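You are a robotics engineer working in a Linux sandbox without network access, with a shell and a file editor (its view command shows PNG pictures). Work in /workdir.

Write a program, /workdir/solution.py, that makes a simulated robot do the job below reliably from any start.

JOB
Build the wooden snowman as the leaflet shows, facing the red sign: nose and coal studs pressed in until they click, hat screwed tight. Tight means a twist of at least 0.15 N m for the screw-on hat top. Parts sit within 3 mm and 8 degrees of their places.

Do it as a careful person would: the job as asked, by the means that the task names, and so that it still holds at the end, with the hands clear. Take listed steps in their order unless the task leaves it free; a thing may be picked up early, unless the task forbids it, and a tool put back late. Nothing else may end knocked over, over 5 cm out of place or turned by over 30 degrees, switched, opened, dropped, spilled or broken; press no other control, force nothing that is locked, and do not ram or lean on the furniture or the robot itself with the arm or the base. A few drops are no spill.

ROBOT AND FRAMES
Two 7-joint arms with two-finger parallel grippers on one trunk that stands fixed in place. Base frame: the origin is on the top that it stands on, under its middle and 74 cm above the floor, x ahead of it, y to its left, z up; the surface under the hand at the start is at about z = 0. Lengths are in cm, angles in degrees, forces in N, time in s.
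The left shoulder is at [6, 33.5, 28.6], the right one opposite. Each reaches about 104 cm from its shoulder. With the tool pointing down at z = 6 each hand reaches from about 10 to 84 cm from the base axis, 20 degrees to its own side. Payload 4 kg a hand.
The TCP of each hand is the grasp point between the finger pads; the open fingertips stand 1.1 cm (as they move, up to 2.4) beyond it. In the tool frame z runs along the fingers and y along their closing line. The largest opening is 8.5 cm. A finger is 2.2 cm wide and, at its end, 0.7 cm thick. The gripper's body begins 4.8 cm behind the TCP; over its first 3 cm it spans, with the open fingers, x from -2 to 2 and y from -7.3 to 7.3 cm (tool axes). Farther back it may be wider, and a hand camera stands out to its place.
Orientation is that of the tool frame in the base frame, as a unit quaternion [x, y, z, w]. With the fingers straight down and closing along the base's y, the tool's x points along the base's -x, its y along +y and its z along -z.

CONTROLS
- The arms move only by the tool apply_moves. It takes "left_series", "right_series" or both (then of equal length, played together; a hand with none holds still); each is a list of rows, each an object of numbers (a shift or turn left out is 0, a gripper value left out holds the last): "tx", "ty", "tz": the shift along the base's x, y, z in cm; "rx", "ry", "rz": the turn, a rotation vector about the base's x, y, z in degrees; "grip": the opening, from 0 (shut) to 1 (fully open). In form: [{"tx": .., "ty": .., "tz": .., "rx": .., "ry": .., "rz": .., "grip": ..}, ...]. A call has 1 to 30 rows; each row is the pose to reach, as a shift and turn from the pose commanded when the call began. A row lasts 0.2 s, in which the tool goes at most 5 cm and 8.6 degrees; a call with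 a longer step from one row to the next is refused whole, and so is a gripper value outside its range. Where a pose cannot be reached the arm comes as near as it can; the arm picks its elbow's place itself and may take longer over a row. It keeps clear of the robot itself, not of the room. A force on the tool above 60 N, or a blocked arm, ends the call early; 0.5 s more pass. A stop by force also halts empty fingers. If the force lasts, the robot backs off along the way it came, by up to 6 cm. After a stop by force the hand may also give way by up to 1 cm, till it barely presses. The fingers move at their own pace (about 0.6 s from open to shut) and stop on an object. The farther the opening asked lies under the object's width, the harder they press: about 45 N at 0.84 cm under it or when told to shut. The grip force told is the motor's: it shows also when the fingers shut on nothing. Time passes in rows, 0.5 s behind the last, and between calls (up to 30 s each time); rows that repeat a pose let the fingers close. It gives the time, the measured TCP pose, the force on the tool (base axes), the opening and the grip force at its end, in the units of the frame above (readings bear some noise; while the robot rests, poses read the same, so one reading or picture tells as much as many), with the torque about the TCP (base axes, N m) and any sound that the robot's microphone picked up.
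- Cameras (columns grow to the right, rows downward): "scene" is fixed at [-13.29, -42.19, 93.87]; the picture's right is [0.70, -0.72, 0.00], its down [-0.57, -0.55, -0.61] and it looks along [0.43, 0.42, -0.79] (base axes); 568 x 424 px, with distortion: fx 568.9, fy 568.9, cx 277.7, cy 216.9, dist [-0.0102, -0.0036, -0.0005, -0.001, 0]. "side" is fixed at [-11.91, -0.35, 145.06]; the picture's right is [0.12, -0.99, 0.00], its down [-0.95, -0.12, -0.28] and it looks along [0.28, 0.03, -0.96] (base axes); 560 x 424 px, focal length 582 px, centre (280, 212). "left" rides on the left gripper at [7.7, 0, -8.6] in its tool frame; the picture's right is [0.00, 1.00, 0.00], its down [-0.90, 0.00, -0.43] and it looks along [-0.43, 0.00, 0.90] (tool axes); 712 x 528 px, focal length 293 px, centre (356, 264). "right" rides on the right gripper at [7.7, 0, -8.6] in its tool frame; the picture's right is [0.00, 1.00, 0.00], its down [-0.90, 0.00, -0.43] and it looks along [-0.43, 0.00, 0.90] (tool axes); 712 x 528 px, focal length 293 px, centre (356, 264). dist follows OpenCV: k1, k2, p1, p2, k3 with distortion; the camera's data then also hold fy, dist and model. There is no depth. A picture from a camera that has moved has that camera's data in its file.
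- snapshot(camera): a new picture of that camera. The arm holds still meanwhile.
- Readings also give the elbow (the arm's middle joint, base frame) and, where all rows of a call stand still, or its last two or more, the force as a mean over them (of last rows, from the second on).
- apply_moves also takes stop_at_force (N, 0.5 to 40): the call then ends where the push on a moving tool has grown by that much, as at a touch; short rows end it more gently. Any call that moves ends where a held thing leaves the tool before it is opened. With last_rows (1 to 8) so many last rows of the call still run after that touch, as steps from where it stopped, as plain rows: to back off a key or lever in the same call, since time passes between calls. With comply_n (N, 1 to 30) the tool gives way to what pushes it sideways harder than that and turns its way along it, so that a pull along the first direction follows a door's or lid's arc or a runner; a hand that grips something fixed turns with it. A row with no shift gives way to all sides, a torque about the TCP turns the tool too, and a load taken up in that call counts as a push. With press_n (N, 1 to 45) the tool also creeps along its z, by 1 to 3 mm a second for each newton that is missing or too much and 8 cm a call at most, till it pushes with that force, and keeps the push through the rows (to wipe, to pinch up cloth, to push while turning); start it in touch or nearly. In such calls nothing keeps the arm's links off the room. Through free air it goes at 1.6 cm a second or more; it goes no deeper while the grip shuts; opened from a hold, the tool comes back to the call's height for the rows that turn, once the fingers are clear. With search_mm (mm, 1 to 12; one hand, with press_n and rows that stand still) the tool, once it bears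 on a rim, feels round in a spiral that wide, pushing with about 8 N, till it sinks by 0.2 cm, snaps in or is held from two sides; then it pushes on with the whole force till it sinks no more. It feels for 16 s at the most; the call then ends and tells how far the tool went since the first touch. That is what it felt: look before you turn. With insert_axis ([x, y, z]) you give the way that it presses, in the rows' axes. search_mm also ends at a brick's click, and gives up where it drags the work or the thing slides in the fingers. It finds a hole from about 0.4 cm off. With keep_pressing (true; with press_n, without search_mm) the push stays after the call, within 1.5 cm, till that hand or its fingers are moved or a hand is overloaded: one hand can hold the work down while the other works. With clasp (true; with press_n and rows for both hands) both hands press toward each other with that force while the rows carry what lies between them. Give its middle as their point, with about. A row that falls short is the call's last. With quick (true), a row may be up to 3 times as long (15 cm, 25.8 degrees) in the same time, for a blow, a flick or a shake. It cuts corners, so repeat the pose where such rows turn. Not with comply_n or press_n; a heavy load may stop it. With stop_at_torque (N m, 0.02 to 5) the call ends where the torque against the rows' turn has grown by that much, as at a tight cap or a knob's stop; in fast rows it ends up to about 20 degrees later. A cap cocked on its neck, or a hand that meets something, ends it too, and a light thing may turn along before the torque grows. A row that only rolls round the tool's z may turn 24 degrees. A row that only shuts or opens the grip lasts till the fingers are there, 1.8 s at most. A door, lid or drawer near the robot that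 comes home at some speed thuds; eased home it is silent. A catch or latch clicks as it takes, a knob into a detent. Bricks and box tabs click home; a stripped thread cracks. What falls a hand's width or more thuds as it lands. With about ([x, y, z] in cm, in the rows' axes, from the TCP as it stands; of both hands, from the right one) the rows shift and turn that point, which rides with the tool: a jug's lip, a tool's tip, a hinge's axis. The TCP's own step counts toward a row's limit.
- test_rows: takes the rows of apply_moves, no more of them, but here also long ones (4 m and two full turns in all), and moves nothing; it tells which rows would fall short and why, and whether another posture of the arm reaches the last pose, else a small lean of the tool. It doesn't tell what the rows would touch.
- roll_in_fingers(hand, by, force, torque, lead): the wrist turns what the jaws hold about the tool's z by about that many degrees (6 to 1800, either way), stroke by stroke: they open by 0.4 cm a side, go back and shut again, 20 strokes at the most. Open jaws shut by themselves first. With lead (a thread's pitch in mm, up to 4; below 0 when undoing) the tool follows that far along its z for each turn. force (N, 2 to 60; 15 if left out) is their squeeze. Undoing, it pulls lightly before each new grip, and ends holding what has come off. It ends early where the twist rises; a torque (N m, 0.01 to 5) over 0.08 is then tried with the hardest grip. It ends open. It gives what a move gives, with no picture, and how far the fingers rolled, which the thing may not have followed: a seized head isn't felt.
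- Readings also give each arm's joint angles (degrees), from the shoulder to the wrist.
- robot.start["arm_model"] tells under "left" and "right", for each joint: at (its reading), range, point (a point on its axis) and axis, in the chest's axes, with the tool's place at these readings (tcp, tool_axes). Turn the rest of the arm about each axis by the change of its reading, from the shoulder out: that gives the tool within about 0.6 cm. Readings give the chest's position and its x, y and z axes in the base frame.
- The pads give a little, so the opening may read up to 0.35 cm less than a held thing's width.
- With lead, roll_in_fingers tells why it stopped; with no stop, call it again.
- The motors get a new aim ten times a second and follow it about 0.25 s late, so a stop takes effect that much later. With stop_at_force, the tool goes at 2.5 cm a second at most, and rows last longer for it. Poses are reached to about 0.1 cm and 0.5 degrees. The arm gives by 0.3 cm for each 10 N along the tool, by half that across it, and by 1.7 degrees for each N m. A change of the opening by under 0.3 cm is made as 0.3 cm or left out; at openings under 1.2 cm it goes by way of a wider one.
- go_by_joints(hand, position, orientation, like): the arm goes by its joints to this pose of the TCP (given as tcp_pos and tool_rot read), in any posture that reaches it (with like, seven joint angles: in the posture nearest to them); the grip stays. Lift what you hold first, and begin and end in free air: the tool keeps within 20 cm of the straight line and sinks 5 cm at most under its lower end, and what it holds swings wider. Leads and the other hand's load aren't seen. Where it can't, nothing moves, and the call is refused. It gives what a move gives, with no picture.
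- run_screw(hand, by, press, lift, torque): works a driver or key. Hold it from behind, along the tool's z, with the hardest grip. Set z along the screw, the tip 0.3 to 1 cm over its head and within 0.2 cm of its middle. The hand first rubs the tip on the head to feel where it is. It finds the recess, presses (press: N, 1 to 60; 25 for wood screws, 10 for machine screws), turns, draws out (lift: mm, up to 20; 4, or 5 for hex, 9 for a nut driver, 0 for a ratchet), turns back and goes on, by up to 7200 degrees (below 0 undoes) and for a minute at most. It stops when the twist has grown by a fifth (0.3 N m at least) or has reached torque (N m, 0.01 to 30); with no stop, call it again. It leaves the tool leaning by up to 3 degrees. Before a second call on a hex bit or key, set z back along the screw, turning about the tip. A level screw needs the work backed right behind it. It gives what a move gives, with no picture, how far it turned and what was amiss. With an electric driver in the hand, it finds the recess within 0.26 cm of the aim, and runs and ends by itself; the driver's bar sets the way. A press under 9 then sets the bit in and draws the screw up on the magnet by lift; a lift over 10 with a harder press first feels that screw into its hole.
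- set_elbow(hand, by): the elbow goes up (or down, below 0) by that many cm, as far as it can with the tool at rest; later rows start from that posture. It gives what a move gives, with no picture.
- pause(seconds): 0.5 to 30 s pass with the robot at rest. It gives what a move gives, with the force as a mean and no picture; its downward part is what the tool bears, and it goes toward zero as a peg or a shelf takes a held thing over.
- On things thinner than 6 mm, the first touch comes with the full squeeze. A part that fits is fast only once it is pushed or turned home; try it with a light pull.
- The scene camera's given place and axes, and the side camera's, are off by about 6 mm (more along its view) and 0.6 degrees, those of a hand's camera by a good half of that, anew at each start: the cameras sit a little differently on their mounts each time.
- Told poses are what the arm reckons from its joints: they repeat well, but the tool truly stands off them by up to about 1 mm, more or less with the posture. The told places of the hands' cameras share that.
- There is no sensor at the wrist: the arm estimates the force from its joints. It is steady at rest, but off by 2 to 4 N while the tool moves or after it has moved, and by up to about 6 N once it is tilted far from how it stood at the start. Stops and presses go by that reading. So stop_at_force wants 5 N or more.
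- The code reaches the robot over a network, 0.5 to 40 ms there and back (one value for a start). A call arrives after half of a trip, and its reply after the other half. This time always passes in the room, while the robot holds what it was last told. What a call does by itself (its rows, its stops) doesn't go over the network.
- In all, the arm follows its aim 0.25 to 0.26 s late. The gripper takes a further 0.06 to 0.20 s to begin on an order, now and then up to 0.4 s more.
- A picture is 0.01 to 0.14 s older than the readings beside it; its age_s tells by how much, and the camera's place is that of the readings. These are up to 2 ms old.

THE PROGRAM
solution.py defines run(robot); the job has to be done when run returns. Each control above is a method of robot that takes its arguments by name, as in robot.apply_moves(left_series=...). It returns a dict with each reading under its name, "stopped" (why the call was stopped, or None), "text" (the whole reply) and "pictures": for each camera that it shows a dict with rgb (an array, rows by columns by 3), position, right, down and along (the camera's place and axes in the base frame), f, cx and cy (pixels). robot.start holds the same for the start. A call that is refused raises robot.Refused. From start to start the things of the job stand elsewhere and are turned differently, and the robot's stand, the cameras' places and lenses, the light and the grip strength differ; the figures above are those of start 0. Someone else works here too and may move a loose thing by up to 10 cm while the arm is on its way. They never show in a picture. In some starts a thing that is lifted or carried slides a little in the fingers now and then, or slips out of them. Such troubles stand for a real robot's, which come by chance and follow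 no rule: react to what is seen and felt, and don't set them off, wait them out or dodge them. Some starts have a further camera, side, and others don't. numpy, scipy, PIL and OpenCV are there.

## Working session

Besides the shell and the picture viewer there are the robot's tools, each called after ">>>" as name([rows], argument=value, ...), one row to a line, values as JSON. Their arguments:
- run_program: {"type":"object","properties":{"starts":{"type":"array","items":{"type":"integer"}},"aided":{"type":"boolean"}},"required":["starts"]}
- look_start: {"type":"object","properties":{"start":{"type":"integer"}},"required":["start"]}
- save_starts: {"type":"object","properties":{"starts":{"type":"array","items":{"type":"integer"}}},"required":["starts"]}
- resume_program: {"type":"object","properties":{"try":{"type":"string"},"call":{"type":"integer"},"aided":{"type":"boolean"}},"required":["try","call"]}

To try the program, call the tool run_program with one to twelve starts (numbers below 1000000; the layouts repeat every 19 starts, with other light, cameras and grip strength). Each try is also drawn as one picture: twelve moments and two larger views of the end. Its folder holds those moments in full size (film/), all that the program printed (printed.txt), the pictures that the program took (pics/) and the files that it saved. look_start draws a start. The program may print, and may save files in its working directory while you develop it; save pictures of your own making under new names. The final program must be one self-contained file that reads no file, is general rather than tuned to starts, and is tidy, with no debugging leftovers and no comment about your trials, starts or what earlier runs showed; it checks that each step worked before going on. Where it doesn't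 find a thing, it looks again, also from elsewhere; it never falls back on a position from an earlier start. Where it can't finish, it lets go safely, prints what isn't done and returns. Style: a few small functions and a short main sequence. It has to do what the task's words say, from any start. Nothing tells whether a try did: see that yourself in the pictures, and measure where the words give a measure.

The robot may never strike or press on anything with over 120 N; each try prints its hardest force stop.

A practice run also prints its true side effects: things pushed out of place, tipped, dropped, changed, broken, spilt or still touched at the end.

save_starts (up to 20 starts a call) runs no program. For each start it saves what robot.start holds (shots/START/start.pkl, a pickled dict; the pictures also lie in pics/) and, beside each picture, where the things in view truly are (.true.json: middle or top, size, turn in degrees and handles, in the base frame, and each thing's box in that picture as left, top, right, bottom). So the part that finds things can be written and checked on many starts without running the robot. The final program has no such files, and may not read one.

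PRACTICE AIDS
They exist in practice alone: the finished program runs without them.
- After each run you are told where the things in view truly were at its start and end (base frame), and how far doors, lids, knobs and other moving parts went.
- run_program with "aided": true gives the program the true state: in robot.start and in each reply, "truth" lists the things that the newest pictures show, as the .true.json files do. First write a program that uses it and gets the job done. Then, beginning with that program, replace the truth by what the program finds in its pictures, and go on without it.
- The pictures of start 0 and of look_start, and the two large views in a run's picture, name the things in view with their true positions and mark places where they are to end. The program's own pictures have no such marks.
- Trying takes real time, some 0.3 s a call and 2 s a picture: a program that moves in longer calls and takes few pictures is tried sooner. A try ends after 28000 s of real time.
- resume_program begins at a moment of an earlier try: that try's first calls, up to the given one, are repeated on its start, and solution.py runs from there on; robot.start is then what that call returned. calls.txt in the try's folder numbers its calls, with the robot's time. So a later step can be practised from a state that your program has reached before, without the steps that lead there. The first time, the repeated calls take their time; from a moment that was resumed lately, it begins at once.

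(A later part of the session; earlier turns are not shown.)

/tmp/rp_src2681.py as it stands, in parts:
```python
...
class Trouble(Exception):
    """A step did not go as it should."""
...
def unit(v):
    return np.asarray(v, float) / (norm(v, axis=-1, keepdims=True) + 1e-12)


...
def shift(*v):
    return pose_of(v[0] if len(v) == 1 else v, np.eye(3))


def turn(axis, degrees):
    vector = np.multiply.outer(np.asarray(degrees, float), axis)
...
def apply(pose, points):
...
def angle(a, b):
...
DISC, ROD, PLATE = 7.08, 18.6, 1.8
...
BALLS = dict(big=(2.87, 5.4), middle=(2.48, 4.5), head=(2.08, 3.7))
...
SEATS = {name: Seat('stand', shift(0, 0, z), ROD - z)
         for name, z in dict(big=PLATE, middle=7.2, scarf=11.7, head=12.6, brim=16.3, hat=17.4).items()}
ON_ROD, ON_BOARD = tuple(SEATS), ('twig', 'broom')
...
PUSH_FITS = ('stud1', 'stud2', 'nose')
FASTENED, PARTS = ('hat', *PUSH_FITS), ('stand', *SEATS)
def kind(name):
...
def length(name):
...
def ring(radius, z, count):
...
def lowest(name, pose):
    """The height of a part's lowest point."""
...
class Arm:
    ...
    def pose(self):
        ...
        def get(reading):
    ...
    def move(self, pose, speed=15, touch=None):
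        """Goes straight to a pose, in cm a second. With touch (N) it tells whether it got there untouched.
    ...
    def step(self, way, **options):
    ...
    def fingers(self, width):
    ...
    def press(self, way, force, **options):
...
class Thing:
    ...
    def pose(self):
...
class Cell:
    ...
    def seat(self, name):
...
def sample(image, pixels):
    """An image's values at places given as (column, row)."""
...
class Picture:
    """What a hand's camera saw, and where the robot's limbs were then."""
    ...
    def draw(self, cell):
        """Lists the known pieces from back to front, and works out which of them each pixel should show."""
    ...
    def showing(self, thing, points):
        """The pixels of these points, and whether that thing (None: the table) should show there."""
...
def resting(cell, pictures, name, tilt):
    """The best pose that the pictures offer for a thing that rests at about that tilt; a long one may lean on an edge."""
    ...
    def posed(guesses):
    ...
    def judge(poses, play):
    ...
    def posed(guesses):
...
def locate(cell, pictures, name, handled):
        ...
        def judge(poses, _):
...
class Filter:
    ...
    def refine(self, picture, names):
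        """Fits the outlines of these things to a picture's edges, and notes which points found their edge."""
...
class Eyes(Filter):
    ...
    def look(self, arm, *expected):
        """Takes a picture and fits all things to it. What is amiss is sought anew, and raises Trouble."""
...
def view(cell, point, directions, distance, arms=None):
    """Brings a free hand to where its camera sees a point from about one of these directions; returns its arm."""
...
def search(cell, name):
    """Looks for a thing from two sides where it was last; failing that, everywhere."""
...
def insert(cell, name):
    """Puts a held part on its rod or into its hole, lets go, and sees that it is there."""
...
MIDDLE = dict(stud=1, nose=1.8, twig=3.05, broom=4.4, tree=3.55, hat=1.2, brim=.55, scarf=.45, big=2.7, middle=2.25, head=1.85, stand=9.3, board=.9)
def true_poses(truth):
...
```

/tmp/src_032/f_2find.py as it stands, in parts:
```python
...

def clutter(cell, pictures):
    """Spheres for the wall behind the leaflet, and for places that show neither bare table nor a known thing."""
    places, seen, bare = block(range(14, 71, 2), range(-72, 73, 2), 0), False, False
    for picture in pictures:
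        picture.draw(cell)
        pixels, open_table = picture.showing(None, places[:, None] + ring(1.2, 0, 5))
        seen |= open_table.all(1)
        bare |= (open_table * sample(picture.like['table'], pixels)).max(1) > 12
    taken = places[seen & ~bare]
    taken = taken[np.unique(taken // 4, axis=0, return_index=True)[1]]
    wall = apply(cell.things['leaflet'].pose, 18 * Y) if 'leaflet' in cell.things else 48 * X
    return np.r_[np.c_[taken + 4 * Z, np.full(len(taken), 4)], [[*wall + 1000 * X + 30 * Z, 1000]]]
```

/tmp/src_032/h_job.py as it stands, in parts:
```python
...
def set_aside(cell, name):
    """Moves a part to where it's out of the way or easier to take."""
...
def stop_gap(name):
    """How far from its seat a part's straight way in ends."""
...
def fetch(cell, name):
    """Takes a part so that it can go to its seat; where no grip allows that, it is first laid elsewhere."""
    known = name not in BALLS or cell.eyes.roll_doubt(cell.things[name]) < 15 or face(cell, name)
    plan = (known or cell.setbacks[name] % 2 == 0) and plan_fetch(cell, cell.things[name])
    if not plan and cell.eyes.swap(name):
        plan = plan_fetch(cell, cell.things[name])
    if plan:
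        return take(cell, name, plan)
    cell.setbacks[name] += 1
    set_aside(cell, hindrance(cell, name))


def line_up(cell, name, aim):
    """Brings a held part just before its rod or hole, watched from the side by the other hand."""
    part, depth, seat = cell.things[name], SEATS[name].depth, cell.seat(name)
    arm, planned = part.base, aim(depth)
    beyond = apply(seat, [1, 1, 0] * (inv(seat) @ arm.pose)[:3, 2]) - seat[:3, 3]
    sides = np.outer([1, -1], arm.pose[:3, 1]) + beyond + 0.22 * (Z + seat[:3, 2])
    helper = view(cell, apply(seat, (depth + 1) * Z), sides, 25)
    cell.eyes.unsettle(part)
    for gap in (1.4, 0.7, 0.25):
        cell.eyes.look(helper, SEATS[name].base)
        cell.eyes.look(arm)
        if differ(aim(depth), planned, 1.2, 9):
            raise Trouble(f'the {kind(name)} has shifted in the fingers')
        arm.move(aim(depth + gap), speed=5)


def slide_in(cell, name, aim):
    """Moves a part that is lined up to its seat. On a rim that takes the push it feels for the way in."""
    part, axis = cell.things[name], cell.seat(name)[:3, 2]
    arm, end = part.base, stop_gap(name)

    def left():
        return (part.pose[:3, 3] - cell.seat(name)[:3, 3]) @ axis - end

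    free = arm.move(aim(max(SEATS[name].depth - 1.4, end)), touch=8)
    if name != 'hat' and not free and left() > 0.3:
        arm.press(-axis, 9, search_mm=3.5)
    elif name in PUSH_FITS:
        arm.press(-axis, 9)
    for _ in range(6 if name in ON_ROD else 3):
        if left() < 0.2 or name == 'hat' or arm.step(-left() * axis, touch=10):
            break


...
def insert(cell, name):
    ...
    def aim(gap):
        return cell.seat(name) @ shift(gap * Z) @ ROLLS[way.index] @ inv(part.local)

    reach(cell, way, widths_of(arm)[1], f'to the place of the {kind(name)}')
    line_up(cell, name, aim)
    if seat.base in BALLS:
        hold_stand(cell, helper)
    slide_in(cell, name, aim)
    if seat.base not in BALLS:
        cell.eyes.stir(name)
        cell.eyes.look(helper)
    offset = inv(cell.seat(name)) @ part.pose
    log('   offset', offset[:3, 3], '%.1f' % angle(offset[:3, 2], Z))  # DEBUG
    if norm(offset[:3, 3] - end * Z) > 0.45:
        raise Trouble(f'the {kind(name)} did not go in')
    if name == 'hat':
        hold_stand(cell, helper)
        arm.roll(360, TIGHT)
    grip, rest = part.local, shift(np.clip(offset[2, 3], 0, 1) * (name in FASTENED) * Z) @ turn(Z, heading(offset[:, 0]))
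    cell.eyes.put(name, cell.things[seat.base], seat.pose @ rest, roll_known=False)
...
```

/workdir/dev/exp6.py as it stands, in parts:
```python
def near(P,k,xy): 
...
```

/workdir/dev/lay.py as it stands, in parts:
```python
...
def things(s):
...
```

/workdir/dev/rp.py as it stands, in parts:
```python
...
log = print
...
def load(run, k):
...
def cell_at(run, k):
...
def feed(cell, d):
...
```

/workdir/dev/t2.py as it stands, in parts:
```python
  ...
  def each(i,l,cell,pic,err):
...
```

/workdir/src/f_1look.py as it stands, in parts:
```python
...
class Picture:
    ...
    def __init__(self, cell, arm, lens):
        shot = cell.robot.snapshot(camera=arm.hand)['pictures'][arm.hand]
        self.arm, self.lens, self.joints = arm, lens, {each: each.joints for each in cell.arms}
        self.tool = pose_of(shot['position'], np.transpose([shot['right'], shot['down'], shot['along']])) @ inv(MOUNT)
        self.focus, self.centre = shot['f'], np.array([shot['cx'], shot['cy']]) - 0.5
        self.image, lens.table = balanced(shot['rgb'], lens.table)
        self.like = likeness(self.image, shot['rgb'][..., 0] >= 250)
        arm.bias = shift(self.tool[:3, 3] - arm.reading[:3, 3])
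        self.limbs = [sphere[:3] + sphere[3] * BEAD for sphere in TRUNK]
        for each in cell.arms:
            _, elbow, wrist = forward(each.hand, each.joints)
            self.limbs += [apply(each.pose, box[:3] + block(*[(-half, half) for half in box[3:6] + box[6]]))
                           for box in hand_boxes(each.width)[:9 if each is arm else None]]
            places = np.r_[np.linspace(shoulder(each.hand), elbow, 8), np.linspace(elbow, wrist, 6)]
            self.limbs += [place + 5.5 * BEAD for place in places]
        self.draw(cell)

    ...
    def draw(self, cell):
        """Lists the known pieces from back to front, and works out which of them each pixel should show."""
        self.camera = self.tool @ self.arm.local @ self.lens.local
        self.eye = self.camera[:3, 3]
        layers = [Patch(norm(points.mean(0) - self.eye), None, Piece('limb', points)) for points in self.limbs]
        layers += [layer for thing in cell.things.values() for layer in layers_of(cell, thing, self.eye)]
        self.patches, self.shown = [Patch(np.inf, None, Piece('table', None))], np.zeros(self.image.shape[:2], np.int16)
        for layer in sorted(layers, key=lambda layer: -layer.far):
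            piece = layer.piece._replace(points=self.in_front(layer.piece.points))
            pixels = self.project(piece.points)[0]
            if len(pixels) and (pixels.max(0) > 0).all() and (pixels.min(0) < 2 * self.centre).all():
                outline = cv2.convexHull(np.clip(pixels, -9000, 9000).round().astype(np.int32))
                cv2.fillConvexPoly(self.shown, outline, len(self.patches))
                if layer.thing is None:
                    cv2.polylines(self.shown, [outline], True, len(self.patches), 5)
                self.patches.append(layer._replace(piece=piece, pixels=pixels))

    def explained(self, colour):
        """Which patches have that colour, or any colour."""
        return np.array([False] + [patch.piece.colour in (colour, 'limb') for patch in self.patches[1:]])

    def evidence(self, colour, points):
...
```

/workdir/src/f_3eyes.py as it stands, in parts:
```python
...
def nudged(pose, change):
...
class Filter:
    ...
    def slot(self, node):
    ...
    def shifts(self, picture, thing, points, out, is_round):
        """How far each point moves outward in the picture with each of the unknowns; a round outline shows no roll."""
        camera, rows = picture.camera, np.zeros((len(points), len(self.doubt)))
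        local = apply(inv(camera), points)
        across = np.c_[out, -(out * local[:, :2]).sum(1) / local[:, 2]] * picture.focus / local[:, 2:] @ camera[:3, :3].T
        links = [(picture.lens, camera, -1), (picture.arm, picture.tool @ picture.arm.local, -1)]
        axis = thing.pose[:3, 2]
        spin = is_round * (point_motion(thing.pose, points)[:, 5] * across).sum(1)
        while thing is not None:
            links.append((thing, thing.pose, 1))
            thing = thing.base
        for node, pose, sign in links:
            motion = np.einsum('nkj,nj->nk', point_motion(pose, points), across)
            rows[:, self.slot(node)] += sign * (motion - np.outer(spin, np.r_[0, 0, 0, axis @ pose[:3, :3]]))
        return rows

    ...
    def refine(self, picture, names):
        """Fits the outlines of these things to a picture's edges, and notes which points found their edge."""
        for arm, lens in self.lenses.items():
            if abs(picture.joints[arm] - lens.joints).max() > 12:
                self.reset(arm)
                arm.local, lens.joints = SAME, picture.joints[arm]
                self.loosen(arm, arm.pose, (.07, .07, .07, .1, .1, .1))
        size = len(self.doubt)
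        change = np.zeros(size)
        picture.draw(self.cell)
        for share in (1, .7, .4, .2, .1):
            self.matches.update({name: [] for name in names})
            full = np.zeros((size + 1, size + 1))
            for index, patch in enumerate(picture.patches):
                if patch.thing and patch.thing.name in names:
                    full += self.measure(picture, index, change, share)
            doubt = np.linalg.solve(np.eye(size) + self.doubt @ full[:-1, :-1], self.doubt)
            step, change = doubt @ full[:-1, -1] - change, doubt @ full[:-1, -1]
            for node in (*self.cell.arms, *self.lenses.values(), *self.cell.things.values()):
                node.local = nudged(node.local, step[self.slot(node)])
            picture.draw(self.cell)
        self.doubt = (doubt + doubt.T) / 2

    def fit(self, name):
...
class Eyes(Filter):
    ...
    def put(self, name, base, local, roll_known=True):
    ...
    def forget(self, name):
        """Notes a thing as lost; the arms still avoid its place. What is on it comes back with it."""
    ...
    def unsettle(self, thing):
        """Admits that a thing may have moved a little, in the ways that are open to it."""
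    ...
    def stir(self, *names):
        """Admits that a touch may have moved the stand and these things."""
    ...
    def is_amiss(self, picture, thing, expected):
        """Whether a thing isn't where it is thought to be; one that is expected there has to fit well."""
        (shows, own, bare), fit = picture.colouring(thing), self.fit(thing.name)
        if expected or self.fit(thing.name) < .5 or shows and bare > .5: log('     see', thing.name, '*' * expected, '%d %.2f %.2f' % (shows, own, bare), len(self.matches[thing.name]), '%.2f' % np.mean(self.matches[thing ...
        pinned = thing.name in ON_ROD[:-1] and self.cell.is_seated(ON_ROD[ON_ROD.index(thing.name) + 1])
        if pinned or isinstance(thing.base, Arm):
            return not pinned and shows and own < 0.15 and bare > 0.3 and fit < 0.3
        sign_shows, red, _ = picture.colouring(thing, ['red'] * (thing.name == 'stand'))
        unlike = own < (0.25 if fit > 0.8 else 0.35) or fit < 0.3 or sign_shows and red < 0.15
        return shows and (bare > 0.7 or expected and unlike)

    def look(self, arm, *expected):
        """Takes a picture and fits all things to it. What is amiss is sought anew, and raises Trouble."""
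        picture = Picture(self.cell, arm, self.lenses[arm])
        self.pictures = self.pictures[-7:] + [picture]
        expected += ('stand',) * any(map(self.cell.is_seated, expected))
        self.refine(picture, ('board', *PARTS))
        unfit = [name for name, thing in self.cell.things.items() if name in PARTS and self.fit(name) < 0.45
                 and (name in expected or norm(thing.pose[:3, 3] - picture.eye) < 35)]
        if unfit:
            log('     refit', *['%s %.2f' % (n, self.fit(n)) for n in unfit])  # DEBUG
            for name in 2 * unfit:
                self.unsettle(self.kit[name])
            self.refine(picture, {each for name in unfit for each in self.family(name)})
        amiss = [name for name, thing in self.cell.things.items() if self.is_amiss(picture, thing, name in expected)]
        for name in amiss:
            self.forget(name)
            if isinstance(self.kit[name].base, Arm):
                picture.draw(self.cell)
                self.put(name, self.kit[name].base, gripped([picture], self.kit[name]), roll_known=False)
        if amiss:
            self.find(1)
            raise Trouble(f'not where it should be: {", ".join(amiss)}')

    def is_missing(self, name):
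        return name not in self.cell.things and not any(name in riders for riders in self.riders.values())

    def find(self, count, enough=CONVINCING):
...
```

View /tmp/a.png

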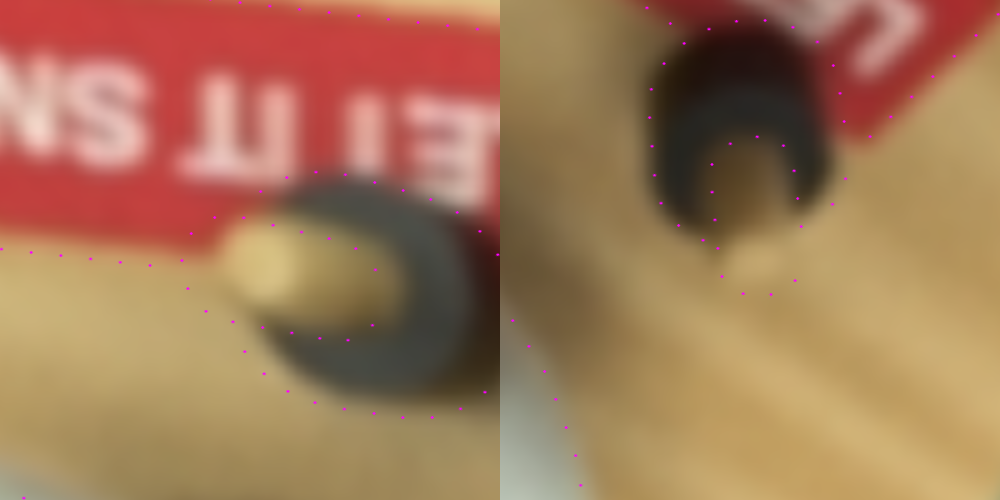

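```bash
cd /workdir/dev; export OMP_NUM_THREADS=1; cat > t57.py <<'E'
import rp,re
from rp import *
rp.log=lambda *a:None
# t57.py part/parts kinds : logged searches, replayed with the current finder
def cases(kinds):
    for r in sorted(glob.glob('/workdir/runs/02[6-9]*/log.txt')+glob.glob('/workdir/runs/03*/log.txt')):
        ks=[]; mode=None; seen={}
        for l in open(r):
            m=re.search(r'\] look (\d+)',l)
            if m: ks.append(int(m[1]))
            if l.startswith('>>'): mode=l.split()[1]
            if l.startswith('   locate') and kind(l.split()[1]) in kinds and ks[-1]>6 and mode in ('search','survey'):
                n=l.split()[1]; seen[n]=seen.get(n,0)+1
                if seen[n]<=3: yield os.path.dirname(r),n,ks[-6:] if mode=='survey' else ks[-2:],l.split()[2:]
i,n=map(int,sys.argv[1].split('/'))
for run,name,ks,old in list(cases(sys.argv[2:]))[i::n]:
    try: cell,d,arm=cell_at(run,ks[0])
    except Exception as e: print(run,e); continue
    T=[]
    for k in ks:
        d=load(run,k); T+=d['reply'].get('truth',[])
        pic=Picture(cell,feed(cell,d),cell.eyes.lenses[feed(cell,d)]); cell.eyes.refine(pic,('board',*PARTS)); cell.eyes.pictures.append(pic)
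    if not T: continue
    cell.things.pop(name,None); pics=cell.eyes.pictures
    for p in pics: p.draw(cell)
    f=locate(cell,pics,name,cell.eyes.kit[name].base is not None)
    twins=[apply(t.pose,MIDDLE[kind(name)]*Z) for t in cell.things.values() if kind(t.name)==kind(name)]
    C=[t for m,_,t in true_poses(T) if m==kind(name) and all(norm(t['centre']-w)>1 for w in twins)]
    at=apply(f.pose,MIDDLE[kind(name)]*Z) if f.pose is not None else 0*Z
    t=min(C,key=lambda t:norm(t['centre']-at),default=None)
    ok=t and norm(t['centre']-at)<.9
    print(run[-12:],name,ks[0],len(ks),'old',max(map(float,old)),'new %.1f'%f.merit,'HIT ' if ok else 'miss',at.round(1),'tilt %.0f'%(angle(f.pose[:3,2],Z) if f.pose is not None else 0),t and (t['centre'],t['tilt']),flush=True)
E
time (python t57.py 0/2 stud nose > /tmp/r0.txt & python t57.py 1/2 stud nose > /tmp/r1.txt; wait); sort /tmp/r0.txt /tmp/r1.txt
```

```text
026_start312 stud1 77 6 old 3.6 new 3.6 HIT  [13.4  9.5  0.7] tilt 83 ([13.5, 9.5, 0.7], 90)
026_start312 stud2 95 6 old 3.9 new 4.0 HIT  [27.4  8.7  0.7] tilt 90 ([27.4, 8.8, 0.7], 90)
026_start313 stud2 101 2 old 1.6 new 2.0 HIT  [28.3 10.5  2.8] tilt 180 ([28.2, 10.4, 2.8], 180)
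026_start313 stud2 84 2 old 4.5 new 4.6 HIT  [ 30.  -39.3   0.9] tilt 103 ([30.0, -39.3, 0.7], 90)
026_start313 stud2 95 6 old 1.5 new 1.5 HIT  [28.7 10.4  2.5] tilt 82 ([28.2, 10.4, 2.8], 180)
026_start314 stud1 107 2 old 1.4 new 2.1 miss [42.1 52.6  0.7] tilt 85 ([42.8, -12.7, 6.7], 74)
026_start314 stud1 109 6 old 1.7 new 1.7 miss [58.2 52.3  2.8] tilt 127 ([42.8, -12.7, 6.7], 74)
026_start314 stud1 115 6 old 0.9 new 0.9 miss [57.8 53.   2.9] tilt 130 ([42.8, -12.7, 6.7], 74)
026_start315 stud2 7 2 old 4.3 new 4.3 HIT  [ 40.6 -29.6   0.8] tilt 95 ([40.4, -29.7, 0.7], 90)
026_start318 stud1 89 2 old 1.7 new 2.2 HIT  [28.1 14.9  2.5] tilt 85 ([28.1, 14.5, 2.9], 146)
026_start318 stud1 91 6 old 1.5 new 1.9 HIT  [28.1 14.   2.5] tilt 88 ([28.1, 14.5, 2.9], 146)
026_start318 stud1 97 2 old 0.9 new 0.7 miss [48.5 31.3  1. ] tilt 119 ([28.1, 14.5, 2.9], 146)
026_start318 stud2 7 2 old 3.7 new 3.6 HIT  [ 10.9 -19.3   0.7] tilt 93 ([10.9, -19.4, 0.7], 90)
026_start320 stud1 72 6 old 4.4 new 4.4 HIT  [ 19.3 -10.3   0.8] tilt 96 ([19.2, -10.3, 0.7], 90)
026_start321 nose 143 2 old 4.0 new 4.3 HIT  [24.  14.   0.6] tilt 101 ([23.8, 14.0, 0.6], 104)
026_start323 stud2 7 2 old 3.0 new 3.0 HIT  [ 45.8 -32.3   1. ] tilt 115 ([45.8, -32.2, 0.7], 90)
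027_start312 stud2 88 6 old 3.5 new 3.6 HIT  [28.2  8.4  0.7] tilt 88 ([28.2, 8.3, 0.7], 90)
027_start315 stud2 7 2 old 4.1 new 4.2 HIT  [ 40.6 -29.6   0.8] tilt 99 ([40.4, -29.7, 0.7], 90)
027_start324 nose 100 6 old 4.1 new 4.1 HIT  [  7.1 -12.4   0.6] tilt 102 ([7.0, -12.4, 0.6], 104)
027_start324 stud2 7 2 old 3.5 new 3.4 HIT  [38.7 24.5  0.7] tilt 90 ([38.8, 24.5, 0.7], 90)
027_start328 stud1 16 6 old 1.1 new 2.8 HIT  [ 22.3 -18.6   0.7] tilt 90 ([22.3, -18.5, 0.7], 90)
027_start328 stud1 22 2 old 3.3 new 3.0 HIT  [ 22.3 -18.5   0.7] tilt 81 ([22.3, -18.5, 0.7], 90)
027_start328 stud2 13 2 old 4.1 new 4.1 HIT  [ 32.7 -44.4   0.7] tilt 89 ([32.6, -44.4, 0.7], 90)
027_start328 stud2 7 6 old 2.2 new 2.2 HIT  [ 32.6 -44.5   0.7] tilt 83 ([32.6, -44.4, 0.7], 90)
029_start400 nose 92 6 old 4.5 new 4.5 HIT  [  6.9 -12.1   0.6] tilt 93 ([7.0, -12.2, 0.6], 91)
029_start402 stud2 92 6 old 4.8 new 4.7 HIT  [ 27.4 -15.9   0.7] tilt 88 ([27.4, -15.9, 0.7], 90)
029_start407 stud2 99 6 old 3.8 new 3.8 HIT  [27.3  8.7  0.7] tilt 81 ([27.3, 8.7, 0.7], 90)
029_start416 stud2 86 6 old 2.8 new 2.8 HIT  [40.6 16.4  0.8] tilt 94 ([40.6, 16.4, 0.7], 90)
029_start418 nose 103 6 old 4.7 new 4.2 HIT  [40.6 16.3  0.6] tilt 106 ([40.5, 16.3, 0.6], 104)
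029_start418 stud2 7 2 old 3.2 new 3.2 HIT  [ 45.8 -32.2   0.9] tilt 104 ([45.8, -32.2, 0.7], 90)
032_start419 nose 92 6 old 6.6 new 6.6 HIT  [ 6.9 -6.   0.6] tilt 102 ([6.9, -6.1, 0.6], 104)
032_start419 nose 99 2 old 4.3 new 4.3 HIT  [  9.5 -11.9   0.8] tilt 78 ([9.6, -12.1, 0.6], 91)
032_start421 stud1 83 2 old 1.2 new 1.2 miss [41.6 33.2  0.7] tilt 80 ([27.8, 14.1, 2.8], 180)
032_start421 stud1 85 6 old 1.6 new 1.5 miss [ 68.2 -10.6   0.9] tilt 102 ([27.8, 14.1, 2.8], 180)
032_start421 stud1 91 2 old 1.5 new 1.5 miss [ 38.4 -24.7   0.7] tilt 91 ([27.8, 14.1, 2.8], 180)
032_start421 stud2 101 6 old 1.4 new 2.6 HIT  [28.3 14.1  2.5] tilt 89 ([27.8, 14.1, 2.8], 180)
032_start421 stud2 107 2 old 0.9 new 1.7 HIT  [28.1 14.1  2.5] tilt 84 ([27.7, 14.1, 2.8], 180)
032_start421 stud2 109 6 old 0.8 new 1.1 miss [ 35.5 -27.5   1. ] tilt 180 ([27.7, 14.1, 2.8], 180)
032_start424 nose 119 2 old 4.1 new 4.0 HIT  [28.4 29.3  0.6] tilt 96 ([28.4, 29.3, 0.6], 104)
032_start424 stud1 13 2 old 3.5 new 3.5 HIT  [41.4  9.1  0.7] tilt 84 ([41.4, 9.1, 0.7], 90)
032_start426 stud2 94 6 old 4.1 new 4.1 HIT  [34.   5.5  0.7] tilt 85 ([34.1, 5.5, 0.7], 90)
032_start427 nose 103 2 old 1.6 new 2.2 miss [44.7 -9.9  2.5] tilt 85 ([43.5, 40.4, 0.6], 104)
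032_start427 nose 105 6 old 4.5 new 4.5 HIT  [43.5 40.4  0.6] tilt 102 ([43.5, 40.4, 0.6], 104)
032_start427 nose 98 2 old 2.2 new 2.2 HIT  [31.4 46.3  0.6] tilt 100 ([31.7, 46.9, 0.6], 104)
real	1m46.520s
user	3m0.622s
sys	0m3.356s
```

```bash
cd /workdir/dev; export OMP_NUM_THREADS=1; python - <<'E'
import sys; sys.path.insert(0,'/workdir/dev'); from sub import sub
sub('f_1look.py','''        """Which patches have that colour, or any colour."""
        return np.array([False] + [patch.piece.colour in (colour, 'limb') for patch in self.patches[1:]])
''','''        """Which patches may show that colour."""
        alike = (colour, 'limb') + ('brown', 'hole') * (colour == 'black')
        return np.array([False] + [patch.piece.colour in alike for patch in self.patches[1:]])
''')
E
(python t57.py 0/2 stud > /tmp/r0.txt & python t57.py 1/2 stud > /tmp/r1.txt; wait); sort /tmp/r0.txt /tmp/r1.txt | grep -E 'miss|180|146|new [012]'
grep -h -E 'see \w+ \* 1' ../runs/0{29,3?}_*/log.txt | awk '$6>0.35 {print $2,$5,$6,$7,$8}' | sort | awk '{printf "%s | ", $0}'
```

```text
026_start313 stud2 101 2 old 1.6 new 2.0 HIT  [28.3 10.5  2.8] tilt 180 ([28.2, 10.4, 2.8], 180)
026_start313 stud2 95 6 old 1.5 new 1.5 HIT  [28.3 10.4  2.8] tilt 180 ([28.2, 10.4, 2.8], 180)
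026_start314 stud1 107 2 old 1.4 new 2.1 miss [42.2 52.5  0.7] tilt 85 ([42.8, -12.7, 6.7], 74)
026_start314 stud1 109 6 old 1.7 new 1.7 miss [57.8 53.   2.8] tilt 128 ([42.8, -12.7, 6.7], 74)
026_start314 stud1 115 6 old 0.9 new 1.0 miss [57.7 53.2  2.8] tilt 129 ([42.8, -12.7, 6.7], 74)
026_start318 stud1 89 2 old 1.7 new 2.0 HIT  [28.2 14.9  2.5] tilt 82 ([28.1, 14.5, 2.9], 146)
026_start318 stud1 91 6 old 1.5 new 1.9 HIT  [28.1 14.   2.5] tilt 88 ([28.1, 14.5, 2.9], 146)
026_start318 stud1 97 2 old 0.9 new 0.7 miss [48.5 31.3  1. ] tilt 119 ([28.1, 14.5, 2.9], 146)
027_start328 stud1 16 6 old 1.1 new 2.8 HIT  [ 22.3 -18.6   0.7] tilt 90 ([22.3, -18.5, 0.7], 90)
027_start328 stud2 7 6 old 2.2 new 2.2 HIT  [ 32.6 -44.5   0.7] tilt 83 ([32.6, -44.4, 0.7], 90)
029_start416 stud2 86 6 old 2.8 new 2.8 HIT  [40.6 16.4  0.8] tilt 94 ([40.6, 16.4, 0.7], 90)
032_start421 stud1 83 2 old 1.2 new 1.2 miss [41.1 33.1  0.7] tilt 85 ([27.8, 14.1, 2.8], 180)
032_start421 stud1 85 6 old 1.6 new 1.5 miss [ 68.2 -10.6   0.9] tilt 102 ([27.8, 14.1, 2.8], 180)
032_start421 stud1 91 2 old 1.5 new 1.4 miss [ 38.4 -24.7   0.7] tilt 83 ([27.8, 14.1, 2.8], 180)
032_start421 stud2 101 6 old 1.4 new 2.6 HIT  [28.3 14.1  2.5] tilt 89 ([27.8, 14.1, 2.8], 180)
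032_start421 stud2 107 2 old 0.9 new 1.7 HIT  [28.1 14.   2.6] tilt 96 ([27.7, 14.1, 2.8], 180)
032_start421 stud2 109 6 old 0.8 new 1.1 miss [ 35.5 -27.5   1. ] tilt 180 ([27.7, 14.1, 2.8], 180)
middle 0.00 1.00 82 0.00 | stud2 0.37 0.54 27 0.52 | tree 0.00 0.89 54 0.13 | tree 0.00 0.89 57 0.11 | twig2 0.48 0.38 6 0.83 | twig2 0.49 0.36 6 0.83 | twig2 0.49 0.37 9 0.89 | 
```

```bash
cd /workdir/dev; export OMP_NUM_THREADS=1; cat > t58.py <<'E'
import rp
from rp import *
rp.log=lambda *a:None
run='032:421'; ks=[83,84]; name='stud1'
cell,d,arm=cell_at(run,ks[0])
for k in ks: cell.eyes.look(feed(cell,load(run,k)))
pics=cell.eyes.pictures[-2:]
old=rp.best_guess
def bg(judge,guesses,spread,posed):
    dist=norm(guesses[:,:2]-[27.85,14.2],axis=1); near=dist<1.2
    print(len(guesses),'near',near.sum(),np.sort(dist)[:6])
    for play in (.45,.3,.2):
        m=judge(posed(guesses),play); print(play,np.sort(-m)[[0,5,15]],m[near][:12])
    return old(judge,guesses,spread,posed)
rp.best_guess=bg
f=resting(cell,pics,name,180); print(f.merit,f.pose[:3,3])
E
python t58.py
```

```text
39 near 7 [0.14 0.31 0.35 0.45 0.52 0.54]
0.45 [-1.89 -0.26  0.32] [ 0.77  0.51 -0.37  0.26  0.81  1.89  0.85]
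0.3 [-2.41  0.18  0.53] [ 0.1  -0.19 -0.85 -0.49  0.24  2.41  0.57]
0.2 [-2.09  0.34  0.69] [-0.34 -0.68 -1.17 -0.79  0.02  2.09  0.11]
1.6826380777797882 [27.84 14.19  3.8 ]
```

```bash
cd /workdir/dev; export OMP_NUM_THREADS=1; sed -i 's/^old=rp.best_guess/print([p.eye for p in pics]); [p.draw(cell) for p in pics]; print([p.eye for p in pics], cell.things.keys())\nold=rp.best_guess/' t58.py; python t58.py
```

```text
[array([24.59, 24.52, 21.58]), array([23.27,  0.83, 20.21])]
[array([24.46, 24.7 , 21.53]), array([23.27,  0.83, 20.21])] dict_keys(['stand', 'board', 'leaflet', 'head', 'middle', 'big', 'brim', 'scarf', 'hat', 'tree', 'broom', 'twig1', 'twig2', 'nose', 'stud2'])
42 near 8 [0.14 0.31 0.35 0.45 0.52 0.54]
0.45 [-1.42 -0.29  0.3 ] [ 0.29 -0.43  1.1   1.13  1.42  0.48  0.4  -0.26]
0.3 [-1.6   0.02  0.5 ] [-0.28 -0.84 -0.02  0.24  1.6   0.01  0.37 -0.51]
0.2 [-1.39  0.19  0.66] [-0.66 -1.16 -0.38 -0.33  1.39 -0.12  0.11 -0.88]
1.1783482149741007 [40.68 33.31  2.  ]
```

```bash
cd /workdir/dev; export OMP_NUM_THREADS=1; python - <<'E'
import sys; sys.path.insert(0,'/workdir/dev'); from sub import sub
sub('f_1look.py',"""        self.arm, self.lens, self.joints = arm, lens, {each: each.joints for each in cell.arms}
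""","""        self.arm, self.error, self.lens = arm, arm.local, lens
        self.joints = {each: each.joints for each in cell.arms}
""")
sub('f_1look.py',"self.camera = self.tool @ self.arm.local @ self.lens.local","self.camera = self.tool @ self.error @ self.lens.local")
sub('f_3eyes.py',"picture.tool @ picture.arm.local, -1)]","picture.tool @ picture.error, -1)]")
sub('f_3eyes.py',"""        change = np.zeros(size)
        picture.draw(self.cell)
""","""        change, picture.error = np.zeros(size), picture.arm.local
        picture.draw(self.cell)
""")
sub('f_3eyes.py',"""                node.local = nudged(node.local, step[self.slot(node)])
            picture.draw(self.cell)
""","""                node.local = nudged(node.local, step[self.slot(node)])
            picture.error = picture.arm.local
            picture.draw(self.cell)
""")
E
(python t57.py 0/2 stud nose > /tmp/r0.txt & python t57.py 1/2 stud nose > /tmp/r1.txt; wait); sort /tmp/r0.txt /tmp/r1.txt | cut -c5-
```

```text
start312 stud1 77 6 old 3.6 new 4.3 HIT  [13.4  9.5  0.7] tilt 92 ([13.5, 9.5, 0.7], 90)
start312 stud2 95 6 old 3.9 new 4.4 HIT  [27.4  8.7  0.7] tilt 93 ([27.4, 8.8, 0.7], 90)
start313 stud2 101 2 old 1.6 new 2.3 HIT  [28.5 10.6  2.5] tilt 91 ([28.2, 10.4, 2.8], 180)
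start313 stud2 84 2 old 4.5 new 5.1 HIT  [ 30.  -39.3   0.8] tilt 97 ([30.0, -39.3, 0.7], 90)
start313 stud2 95 6 old 1.5 new 1.7 HIT  [28.7 10.5  2.5] tilt 86 ([28.2, 10.4, 2.8], 180)
start314 stud1 107 2 old 1.4 new 2.1 miss [42.1 52.5  0.7] tilt 85 ([42.8, -12.7, 6.7], 74)
start314 stud1 109 6 old 1.7 new 1.6 miss [57.8 53.2  2.9] tilt 131 ([42.8, -12.7, 6.7], 74)
start314 stud1 115 6 old 0.9 new 1.0 miss [57.6 53.2  2.8] tilt 127 ([42.8, -12.7, 6.7], 74)
start315 stud2 7 2 old 4.3 new 4.3 HIT  [ 40.6 -29.6   0.8] tilt 95 ([40.4, -29.7, 0.7], 90)
start318 stud1 89 2 old 1.7 new 1.9 HIT  [28.2 14.9  2.5] tilt 91 ([28.1, 14.5, 2.9], 146)
start318 stud1 91 6 old 1.5 new 2.1 HIT  [28.2 14.9  2.6] tilt 96 ([28.1, 14.5, 2.9], 146)
start318 stud1 97 2 old 0.9 new 0.7 miss [48.5 31.3  1. ] tilt 119 ([28.1, 14.5, 2.9], 146)
start318 stud2 7 2 old 3.7 new 3.8 HIT  [ 10.9 -19.3   0.8] tilt 95 ([10.9, -19.4, 0.7], 90)
start320 stud1 72 6 old 4.4 new 4.6 HIT  [ 19.3 -10.3   0.7] tilt 92 ([19.2, -10.3, 0.7], 90)
start321 nose 143 2 old 4.0 new 4.8 HIT  [23.9 14.1  0.6] tilt 101 ([23.8, 14.0, 0.6], 104)
start323 stud2 7 2 old 3.0 new 4.4 HIT  [ 45.7 -32.2   0.8] tilt 101 ([45.8, -32.2, 0.7], 90)
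start312 stud2 88 6 old 3.5 new 4.3 HIT  [28.2  8.4  0.7] tilt 89 ([28.2, 8.3, 0.7], 90)
start315 stud2 7 2 old 4.1 new 4.2 HIT  [ 40.6 -29.7   0.8] tilt 100 ([40.4, -29.7, 0.7], 90)
start324 nose 100 6 old 4.1 new 4.6 HIT  [  7.1 -12.4   0.6] tilt 105 ([7.0, -12.4, 0.6], 104)
start324 stud2 7 2 old 3.5 new 3.5 HIT  [38.7 24.5  0.7] tilt 90 ([38.8, 24.5, 0.7], 90)
start328 stud1 16 6 old 1.1 new 2.9 HIT  [ 22.3 -18.6   0.7] tilt 88 ([22.3, -18.5, 0.7], 90)
start328 stud1 22 2 old 3.3 new 3.3 HIT  [ 22.3 -18.5   0.7] tilt 85 ([22.3, -18.5, 0.7], 90)
start328 stud2 13 2 old 4.1 new 4.5 HIT  [ 32.6 -44.4   0.7] tilt 90 ([32.6, -44.4, 0.7], 90)
start328 stud2 7 6 old 2.2 new 2.3 HIT  [ 32.6 -44.4   0.7] tilt 86 ([32.6, -44.4, 0.7], 90)
start400 nose 92 6 old 4.5 new 4.7 HIT  [  6.9 -12.1   0.6] tilt 94 ([7.0, -12.2, 0.6], 91)
start402 stud2 92 6 old 4.8 new 4.9 HIT  [ 27.4 -15.9   0.8] tilt 97 ([27.4, -15.9, 0.7], 90)
start407 stud2 99 6 old 3.8 new 4.8 HIT  [27.3  8.6  0.7] tilt 89 ([27.3, 8.7, 0.7], 90)
start416 stud2 86 6 old 2.8 new 2.8 HIT  [40.5 16.3  0.7] tilt 91 ([40.6, 16.4, 0.7], 90)
start418 nose 103 6 old 4.7 new 4.5 HIT  [40.6 16.4  0.6] tilt 105 ([40.5, 16.3, 0.6], 104)
start418 stud2 7 2 old 3.2 new 4.0 HIT  [ 45.7 -32.2   0.9] tilt 110 ([45.8, -32.2, 0.7], 90)
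start419 nose 92 6 old 6.6 new 6.9 HIT  [ 6.9 -6.   0.6] tilt 102 ([6.9, -6.1, 0.6], 104)
start419 nose 99 2 old 4.3 new 4.0 HIT  [  9.6 -11.9   0.8] tilt 78 ([9.6, -12.1, 0.6], 91)
start421 stud1 83 2 old 1.2 new 1.7 HIT  [27.8 14.2  2.8] tilt 180 ([27.8, 14.1, 2.8], 180)
start421 stud1 85 6 old 1.6 new 1.1 miss [61.7 43.8  0.7] tilt 89 ([27.8, 14.1, 2.8], 180)
start421 stud1 91 2 old 1.5 new 1.3 miss [ 38.3 -24.7   0.7] tilt 87 ([27.8, 14.1, 2.8], 180)
start421 stud2 101 6 old 1.4 new 3.2 HIT  [27.9 14.   2.8] tilt 180 ([27.8, 14.1, 2.8], 180)
start421 stud2 107 2 old 0.9 new 1.7 HIT  [28.1 14.1  2.5] tilt 85 ([27.7, 14.1, 2.8], 180)
start421 stud2 109 6 old 0.8 new 0.7 miss [62.6 45.4  0.9] tilt 103 ([27.7, 14.1, 2.8], 180)
start424 nose 119 2 old 4.1 new 5.0 HIT  [28.4 29.4  0.6] tilt 98 ([28.4, 29.3, 0.6], 104)
start424 stud1 13 2 old 3.5 new 3.6 HIT  [41.4  9.1  0.7] tilt 86 ([41.4, 9.1, 0.7], 90)
start426 stud2 94 6 old 4.1 new 4.4 HIT  [34.   5.5  0.7] tilt 88 ([34.1, 5.5, 0.7], 90)
start427 nose 103 2 old 1.6 new 1.6 miss [31.  12.   2.4] tilt 99 ([43.5, 40.4, 0.6], 104)
start427 nose 105 6 old 4.5 new 4.7 HIT  [43.5 40.4  0.6] tilt 99 ([43.5, 40.4, 0.6], 104)
start427 nose 98 2 old 2.2 new 2.2 HIT  [31.4 46.4  0.6] tilt 100 ([31.7, 46.9, 0.6], 104)
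```

```bash
cd /workdir/dev; export OMP_NUM_THREADS=1; python - <<'E'
import sys; sys.path.insert(0,'/workdir/dev'); from sub import sub
sub('f_3eyes.py',"return shows and (bare > 0.7 or expected and unlike)","return shows and (bare > 0.7 or expected and (unlike or bare > 0.48))")
sub('f_2find.py','''def clutter(cell, pictures):''','''def is_reversed(picture, hat):
    """Whether the hat's dark thread shows in what is taken for its top, or is missing in what is taken for its foot."""
    facing = unit(picture.eye - apply(hat.pose, length('hat') / 2 * Z)) @ hat.pose[:3, 2]
    pixels, own = picture.showing(hat, apply(hat.pose, np.array([ring(r, length('hat') * (facing > 0), 12) for r in (.2, .9)])))
    middle, around = np.median(sample(picture.image, pixels)[..., 1], axis=1)
    return abs(facing) > 0.4 and own.all() and (middle < 0.4 * around) == (facing > 0)


def clutter(cell, pictures):''')
sub('f_3eyes.py','''            raise Trouble(f'not where it should be: {", ".join(amiss)}')
''','''            raise Trouble(f'not where it should be: {", ".join(amiss)}')
        hat = self.kit['hat']
        if 'hat' in expected and hat.base is None and is_reversed(picture, hat):
            self.put('hat', None, hat.pose @ shift(length('hat') * Z) @ turn(Y, 180))
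''')
sub('h_job.py','''    known = name not in BALLS or''','''    if kind(name) == 'stud' and lowest(name, cell.things[name].pose) > PLATE / 2:
        set_aside(cell, name)
        return cell.eyes.forget(name)
    known = name not in BALLS or''')
sub('h_job.py','''    """Takes a part so that it can go to its seat; where no grip allows that, it is first laid elsewhere."""
''','''    """Takes a part so that it can go to its seat; where no grip allows that, it is first laid elsewhere.

    So is a stud that lies on wood, where its peg doesn't show.
    """
''')
sub('h_job.py','''    helper = view(cell, apply(seat, (depth + 1) * Z), sides, 25)
    cell.eyes.unsettle(part)
''','''    cell.eyes.unsettle(part)
    if name == 'hat':
        cell.eyes.look(view(cell, apply(part.pose, Z), np.outer([1, -1], arm.pose[:3, 0]) + 0.2 * Z, 25))
    helper = view(cell, apply(seat, (depth + 1) * Z), sides, 25)
''')
sub('h_job.py','''    """Brings a held part just before its rod or hole, watched from the side by the other hand."""
''','''    """Brings a held part just before its rod or hole, watched from the side by the other hand.

    A finger hides most of the hat from there, so that is first seen through the gap between the fingers.
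    """
''')
sub('h_job.py','''    part, axis = cell.things[name], cell.seat(name)[:3, 2]
    arm, end = part.base, stop_gap(name)
''','''    part, axis = cell.things[name], cell.seat(name)[:3, 2]
    arm, end, depth = part.base, stop_gap(name), SEATS[name].depth
''')
sub('h_job.py','''    free = arm.move(aim(max(SEATS[name].depth - 1.4, end)), touch=8)
    if name != 'hat' and not free and left() > 0.3:
        arm.press(-axis, 9, search_mm=3.5)
    elif name in PUSH_FITS:
        arm.press(-axis, 9)
    for _ in range(6 if name in ON_ROD else 3):
        if left() < 0.2 or name == 'hat' or arm.step(-left() * axis, touch=10):
            break
''','''    free = arm.move(aim(max(depth - 1.4, end)), touch=8)
    if name == 'hat':
        return
    if name in PUSH_FITS or not free:
        arm.press(-axis, 9)
    if left() + end > depth - 0.5:
        arm.press(-axis, 9, search_mm=3.5)
    for _ in range(6 if name in ON_ROD else 3):
        if left() < 0.2 or arm.step(-left() * axis, touch=10):
            break
''')
sub('h_job.py','''    if seat.base not in BALLS:
        cell.eyes.stir(name)
        cell.eyes.look(helper)
''','''    cell.eyes.stir(name)
    cell.eyes.look(arm if seat.base in BALLS else helper)
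''')
E
grep -h -B1 -A2 "search_mm" ../runs/0{29,32}_*/log.txt | grep -E 'apply|offset' | grep -B1 -A1 -E 'tool went.*\}\s*$' | cut -c1-220 | head -50
```

```text
[739] 1572s apply l [30.84 19.58  5.53] F [-1.7  1.9  0.4] w 3.2 [-11  37  -2 139 -66  35  -6] {'stop_at_force': 8}  stopped in row 1 (left hand): the force on the tool changed by as much as was asked; the c 
[740] 1585s apply l [31.6  20.11  4.43] F [-4.9  6.1  8.4] w 3.2 [-10  39  -2 136 -64  36  -7] {'press_n': 9, 'search_mm': 3.5} {'the left tool went since the first touch': [0.84, 0.42, -0.01]}  
[276] 512s apply l [32.07 13.9  21.1 ] F [-0.7 -1.7  0. ] w 3.8 [ 21   4   1 126 -24  44  81] {'stop_at_force': 8}  stopped in row 1 (left hand): the force on the tool changed by as much as was asked; the c 
--
[592] 1309s apply r [28.81 18.17  5.88] F [-1.8 -1.9 -1. ] w 1.36 [  44   48    0  107  -83   41 -128] {'stop_at_force': 8}  stopped in row 2 (right hand): the force on the tool changed by as much as was asked; the  
[593] 1327s apply r [29.6  18.62  5.96] F [-9.5 -4.6 -2.6] w 1.36 [  46   49    2  102  -74   43 -140] {'press_n': 9, 'search_mm': 3.5} {'the right tool went since the first touch': [0.24, 0.19, 0.09]}  
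   offset [ 0.01 -0.08 -0.17] 2.7
--
[873] 1848s apply l [31.77 26.9   5.24] F [-0.4  2.2  1.5] w 3.17 [-24  38  -2 134 -50  39  -9] {'stop_at_force': 8}  stopped in row 2 (left hand): the force on the tool changed by as much as was asked; the c 
[874] 1866s apply l [31.53 26.58  4.4 ] F [0.3 1.7 7.9] w 3.17 [-24  40  -3 134 -51  38  -8] {'press_n': 9, 'search_mm': 3.5} {'the left tool went since the first touch': [-0.21, -0.33, 0.0]}  
[279] 548s apply r [29.09 13.92 21.53] F [-0.5  1.2 -1.2] w 2.56 [ 51  27  -3  92 -22  53  76] {'stop_at_force': 8}  stopped in row 1 (right hand): the force on the tool changed by as much as was asked; the  
--
[225] 459s apply l [32.21 16.25 21.01] F [ 0.  -0.8  0.6] w 3.74 [-15  28 -34 106 -13  71 132] {'stop_at_force': 8}  stopped in row 1 (left hand): the force on the tool changed by as much as was asked; the c 
[226] 483s apply l [32.66 16.35 14.36] F [-0.2 -2.5 12.2] w 3.74 [-14  36 -33 109  -9  61 133] {'press_n': 9, 'search_mm': 3.5} {'the left tool went since the first touch': [0.38, 0.11, -0.06]}  
[517] 1098s apply r [27.33 11.46  5.62] F [-0.9  1.6  0.5] w 1.35 [ 35  50  -3 126  72 -48  84] {'stop_at_force': 8}  stopped in row 2 (right hand): the force on the tool changed by as much as was asked; the  
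--
[803] 1580s apply l [31.52 19.72  5.34] F [-1.8  0.2  1.1] w 3.14 [-12  38  -3 136 -62  36 -10] {'stop_at_force': 8}  stopped in row 1 (left hand): the force on the tool changed by as much as was asked; the c 
[804] 1598s apply l [32.09 20.07  4.36] F [-4.5  5.4  7.9] w 3.14 [-12  40  -3 135 -62  36  -9] {'press_n': 9, 'search_mm': 3.5} {'the left tool went since the first touch': [0.52, 0.37, -0.03]}  
[955] 1877s apply l [31.88 20.53  4.74] F [-2.6  0.3  1.8] w 3.14 [-32  63  -1 129 118 -60  10] {'stop_at_force': 8}  stopped in row 2 (left hand): the force on the tool changed by as much as was asked; the c 
[956] 1888s apply l [32.64 20.91  3.76] F [-6.3  5.8  9.6] w 3.14 [-32  64  -1 126 119 -61   9] {'press_n': 9, 'search_mm': 3.5} {'the left tool went since the first touch': [0.78, 0.34, 0.01]}  
[441] 980s apply r [27.67  5.14  5.8 ] F [ 0.7 -2.2 -0.5] w 1.36 [ 30  44  -1 126  89 -44  76] {'stop_at_force': 8}  stopped in row 2 (right hand): the force on the tool changed by as much as was asked; the  
[442] 998s apply r [28.57  5.49  5.8 ] F [-5.8 -4.2  1.6] w 1.36 [ 31  43  -2 123  97 -41  66] {'press_n': 9, 'search_mm': 3.5} {'the right tool went since the first touch': [0.27, 0.17, 0.0]}  
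   offset [ 0.05 -0.01 -0.25] 1.9
--
[194] 402s apply l [32.48  8.6  21.33] F [-0.6  0.  -1. ] w 4.92 [  8  20  -2 118 -44  63 -46] {'stop_at_force': 8}  stopped in row 1 (left hand): the force on the tool changed by as much as was asked; the c 
[195] 410s apply l [32.53  8.69 13.33] F [-0.9  0.2 -1.6] w 4.92 [  6  31  -4 122 -50  52 -33] {'press_n': 9, 'search_mm': 3.5} {'the left tool went since the first touch': [0.04, 0.08, -7.97]}  
[196] 412s apply l [32.51  8.69 10.19] F [-1.2 -0.3 -1.8] w 4.92 [  6  36  -5 123 -53  48 -28] {'stop_at_force': 10}   
[245] 490s apply l [32.2   7.94 21.04] F [-0.1 -0.2  0.4] w 3.76 [ 23   5 -11 125 -19  35  50] {'stop_at_force': 8}  stopped in row 1 (left hand): the force on the tool changed by as much as was asked; the c 
[246] 511s apply l [32.49  7.79 14.38] F [-0.2  8.1  8.7] w 3.76 [ 20  15 -15 131 -23  20  56] {'press_n': 9, 'search_mm': 3.5} {'the left tool went since the first touch': [0.21, -0.09, 0.04]}  
[662] 1441s apply r [29.53  5.19 14.87] F [-4.5  1.7  0.5] w 1.24 [ 16  61  -3 108 109 -85  75] {'stop_at_force': 8}  stopped in row 2 (right hand): the force on the tool changed by as much as was asked; the  
--
[115] 265s apply r [32.36 12.72 23.17] F [-0.2  0.3 -1.8] w 5.76 [ 61  26  30 107 113 -57 109] {'stop_at_force': 8}  stopped in row 1 (right hand): the force on the tool changed by as much as was asked; the  
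[116] 279s apply r [32.41 12.66 15.12] F [ 1.4  0.7 -1.3] w 5.71 [ 56  34  25 112 102 -53 124] {'press_n': 9, 'search_mm': 3.5} {'the right tool went since the first touch': [0.01, -0.02, -1.62]}  
[117] 283s apply r [32.42 12.7   6.58] F [-0.8  1.1 -0.7] w 5.71 [ 54  45  21 114  90 -51 140] {'stop_at_force': 10}   
--
[241] 481s apply r [32.53 12.78 20.93] F [0.  0.4 0.3] w 3.72 [ 40  44  -3  71 -32  83 122] {'stop_at_force': 8}  stopped in row 1 (right hand): the force on the tool changed by as much as was asked; the  
[242] 503s apply r [32.54 12.88 14.29] F [ 4.9 -0.9  9.8] w 3.72 [ 38  49  -6  76 -30  74 125] {'press_n': 9, 'search_mm': 3.5} {'the right tool went since the first touch': [-0.04, 0.09, 0.01]}  
[472] 1079s apply r [27.95 10.39  5.72] F [-0.3  0.7  0.4] w 1.36 [  38   45   -2  125 -105   41 -101] {'stop_at_force': 8}  stopped in row 2 (right hand): the force on the tool changed by as much as was asked; the  
--
[718] 1483s apply r [30.88 18.45  5.34] F [-0.3  4.3  1.1] w 3.15 [70 61  0 56 11 78 31] {'stop_at_force': 8}  stopped in row 2 (right hand): the force on the tool changed by as much as was asked; the  
[719] 1501s apply r [30.46 18.8   4.37] F [-5.5 -2.5 10.8] w 3.15 [70 62 -1 56 12 78 31] {'press_n': 9, 'search_mm': 3.5} {'the right tool went since the first touch': [-0.42, 0.31, -0.07]}  
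[748] 1544s apply r [30.46 18.79  5.7 ] F [ 0.1  1.6 -0.3] w 3.19 [70 59  0 60 10 74 37] {'stop_at_force': 8}  stopped in row 1 (right hand): the force on the tool changed by as much as was asked; the  
--
[818] 1656s apply l [30.65 19.11  5.4 ] F [ 0.5 -1.3  0.5] w 3.15 [-10  38  -3 137 -64  36  -7] {'stop_at_force': 8}  stopped in row 1 (left hand): the force on the tool changed by as much as was asked; the c 
[819] 1674s apply l [30.78 18.99  4.38] F [-2.5  2.8  7.8] w 3.15 [-10  40  -4 137 -65  35  -5] {'press_n': 9, 'search_mm': 3.5} {'the left tool went since the first touch': [0.12, -0.17, -0.09]}  
[257] 478s apply r [31.87 13.96 20.92] F [-0.2  1.3 -0.1] w 4.12 [62 36  1 75  0 70 71] {'stop_at_force': 8}  stopped in row 2 (right hand): the force on the tool changed by as much as was asked; the  
--
[606] 1261s apply r [29.21  4.24 14.87] F [-2.6 -0.2 -0.9] w 1.25 [  15   60   -1  110  -72   86 -102] {'stop_at_force': 8}  stopped in row 2 (right hand): the force on the tool changed by as much as was asked; the  
[607] 1279s apply r [30.12  4.59 14.86] F [ -8.3 -11.3  -7.2] w 1.25 [  16   61   -1  107  -70   86 -105] {'press_n': 9, 'search_mm': 3.5} {'the right tool went since the first touch': [0.23, 0.11, 0.02]}  
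   offset [ 0.04 -0.02 -0.26] 2.0
```

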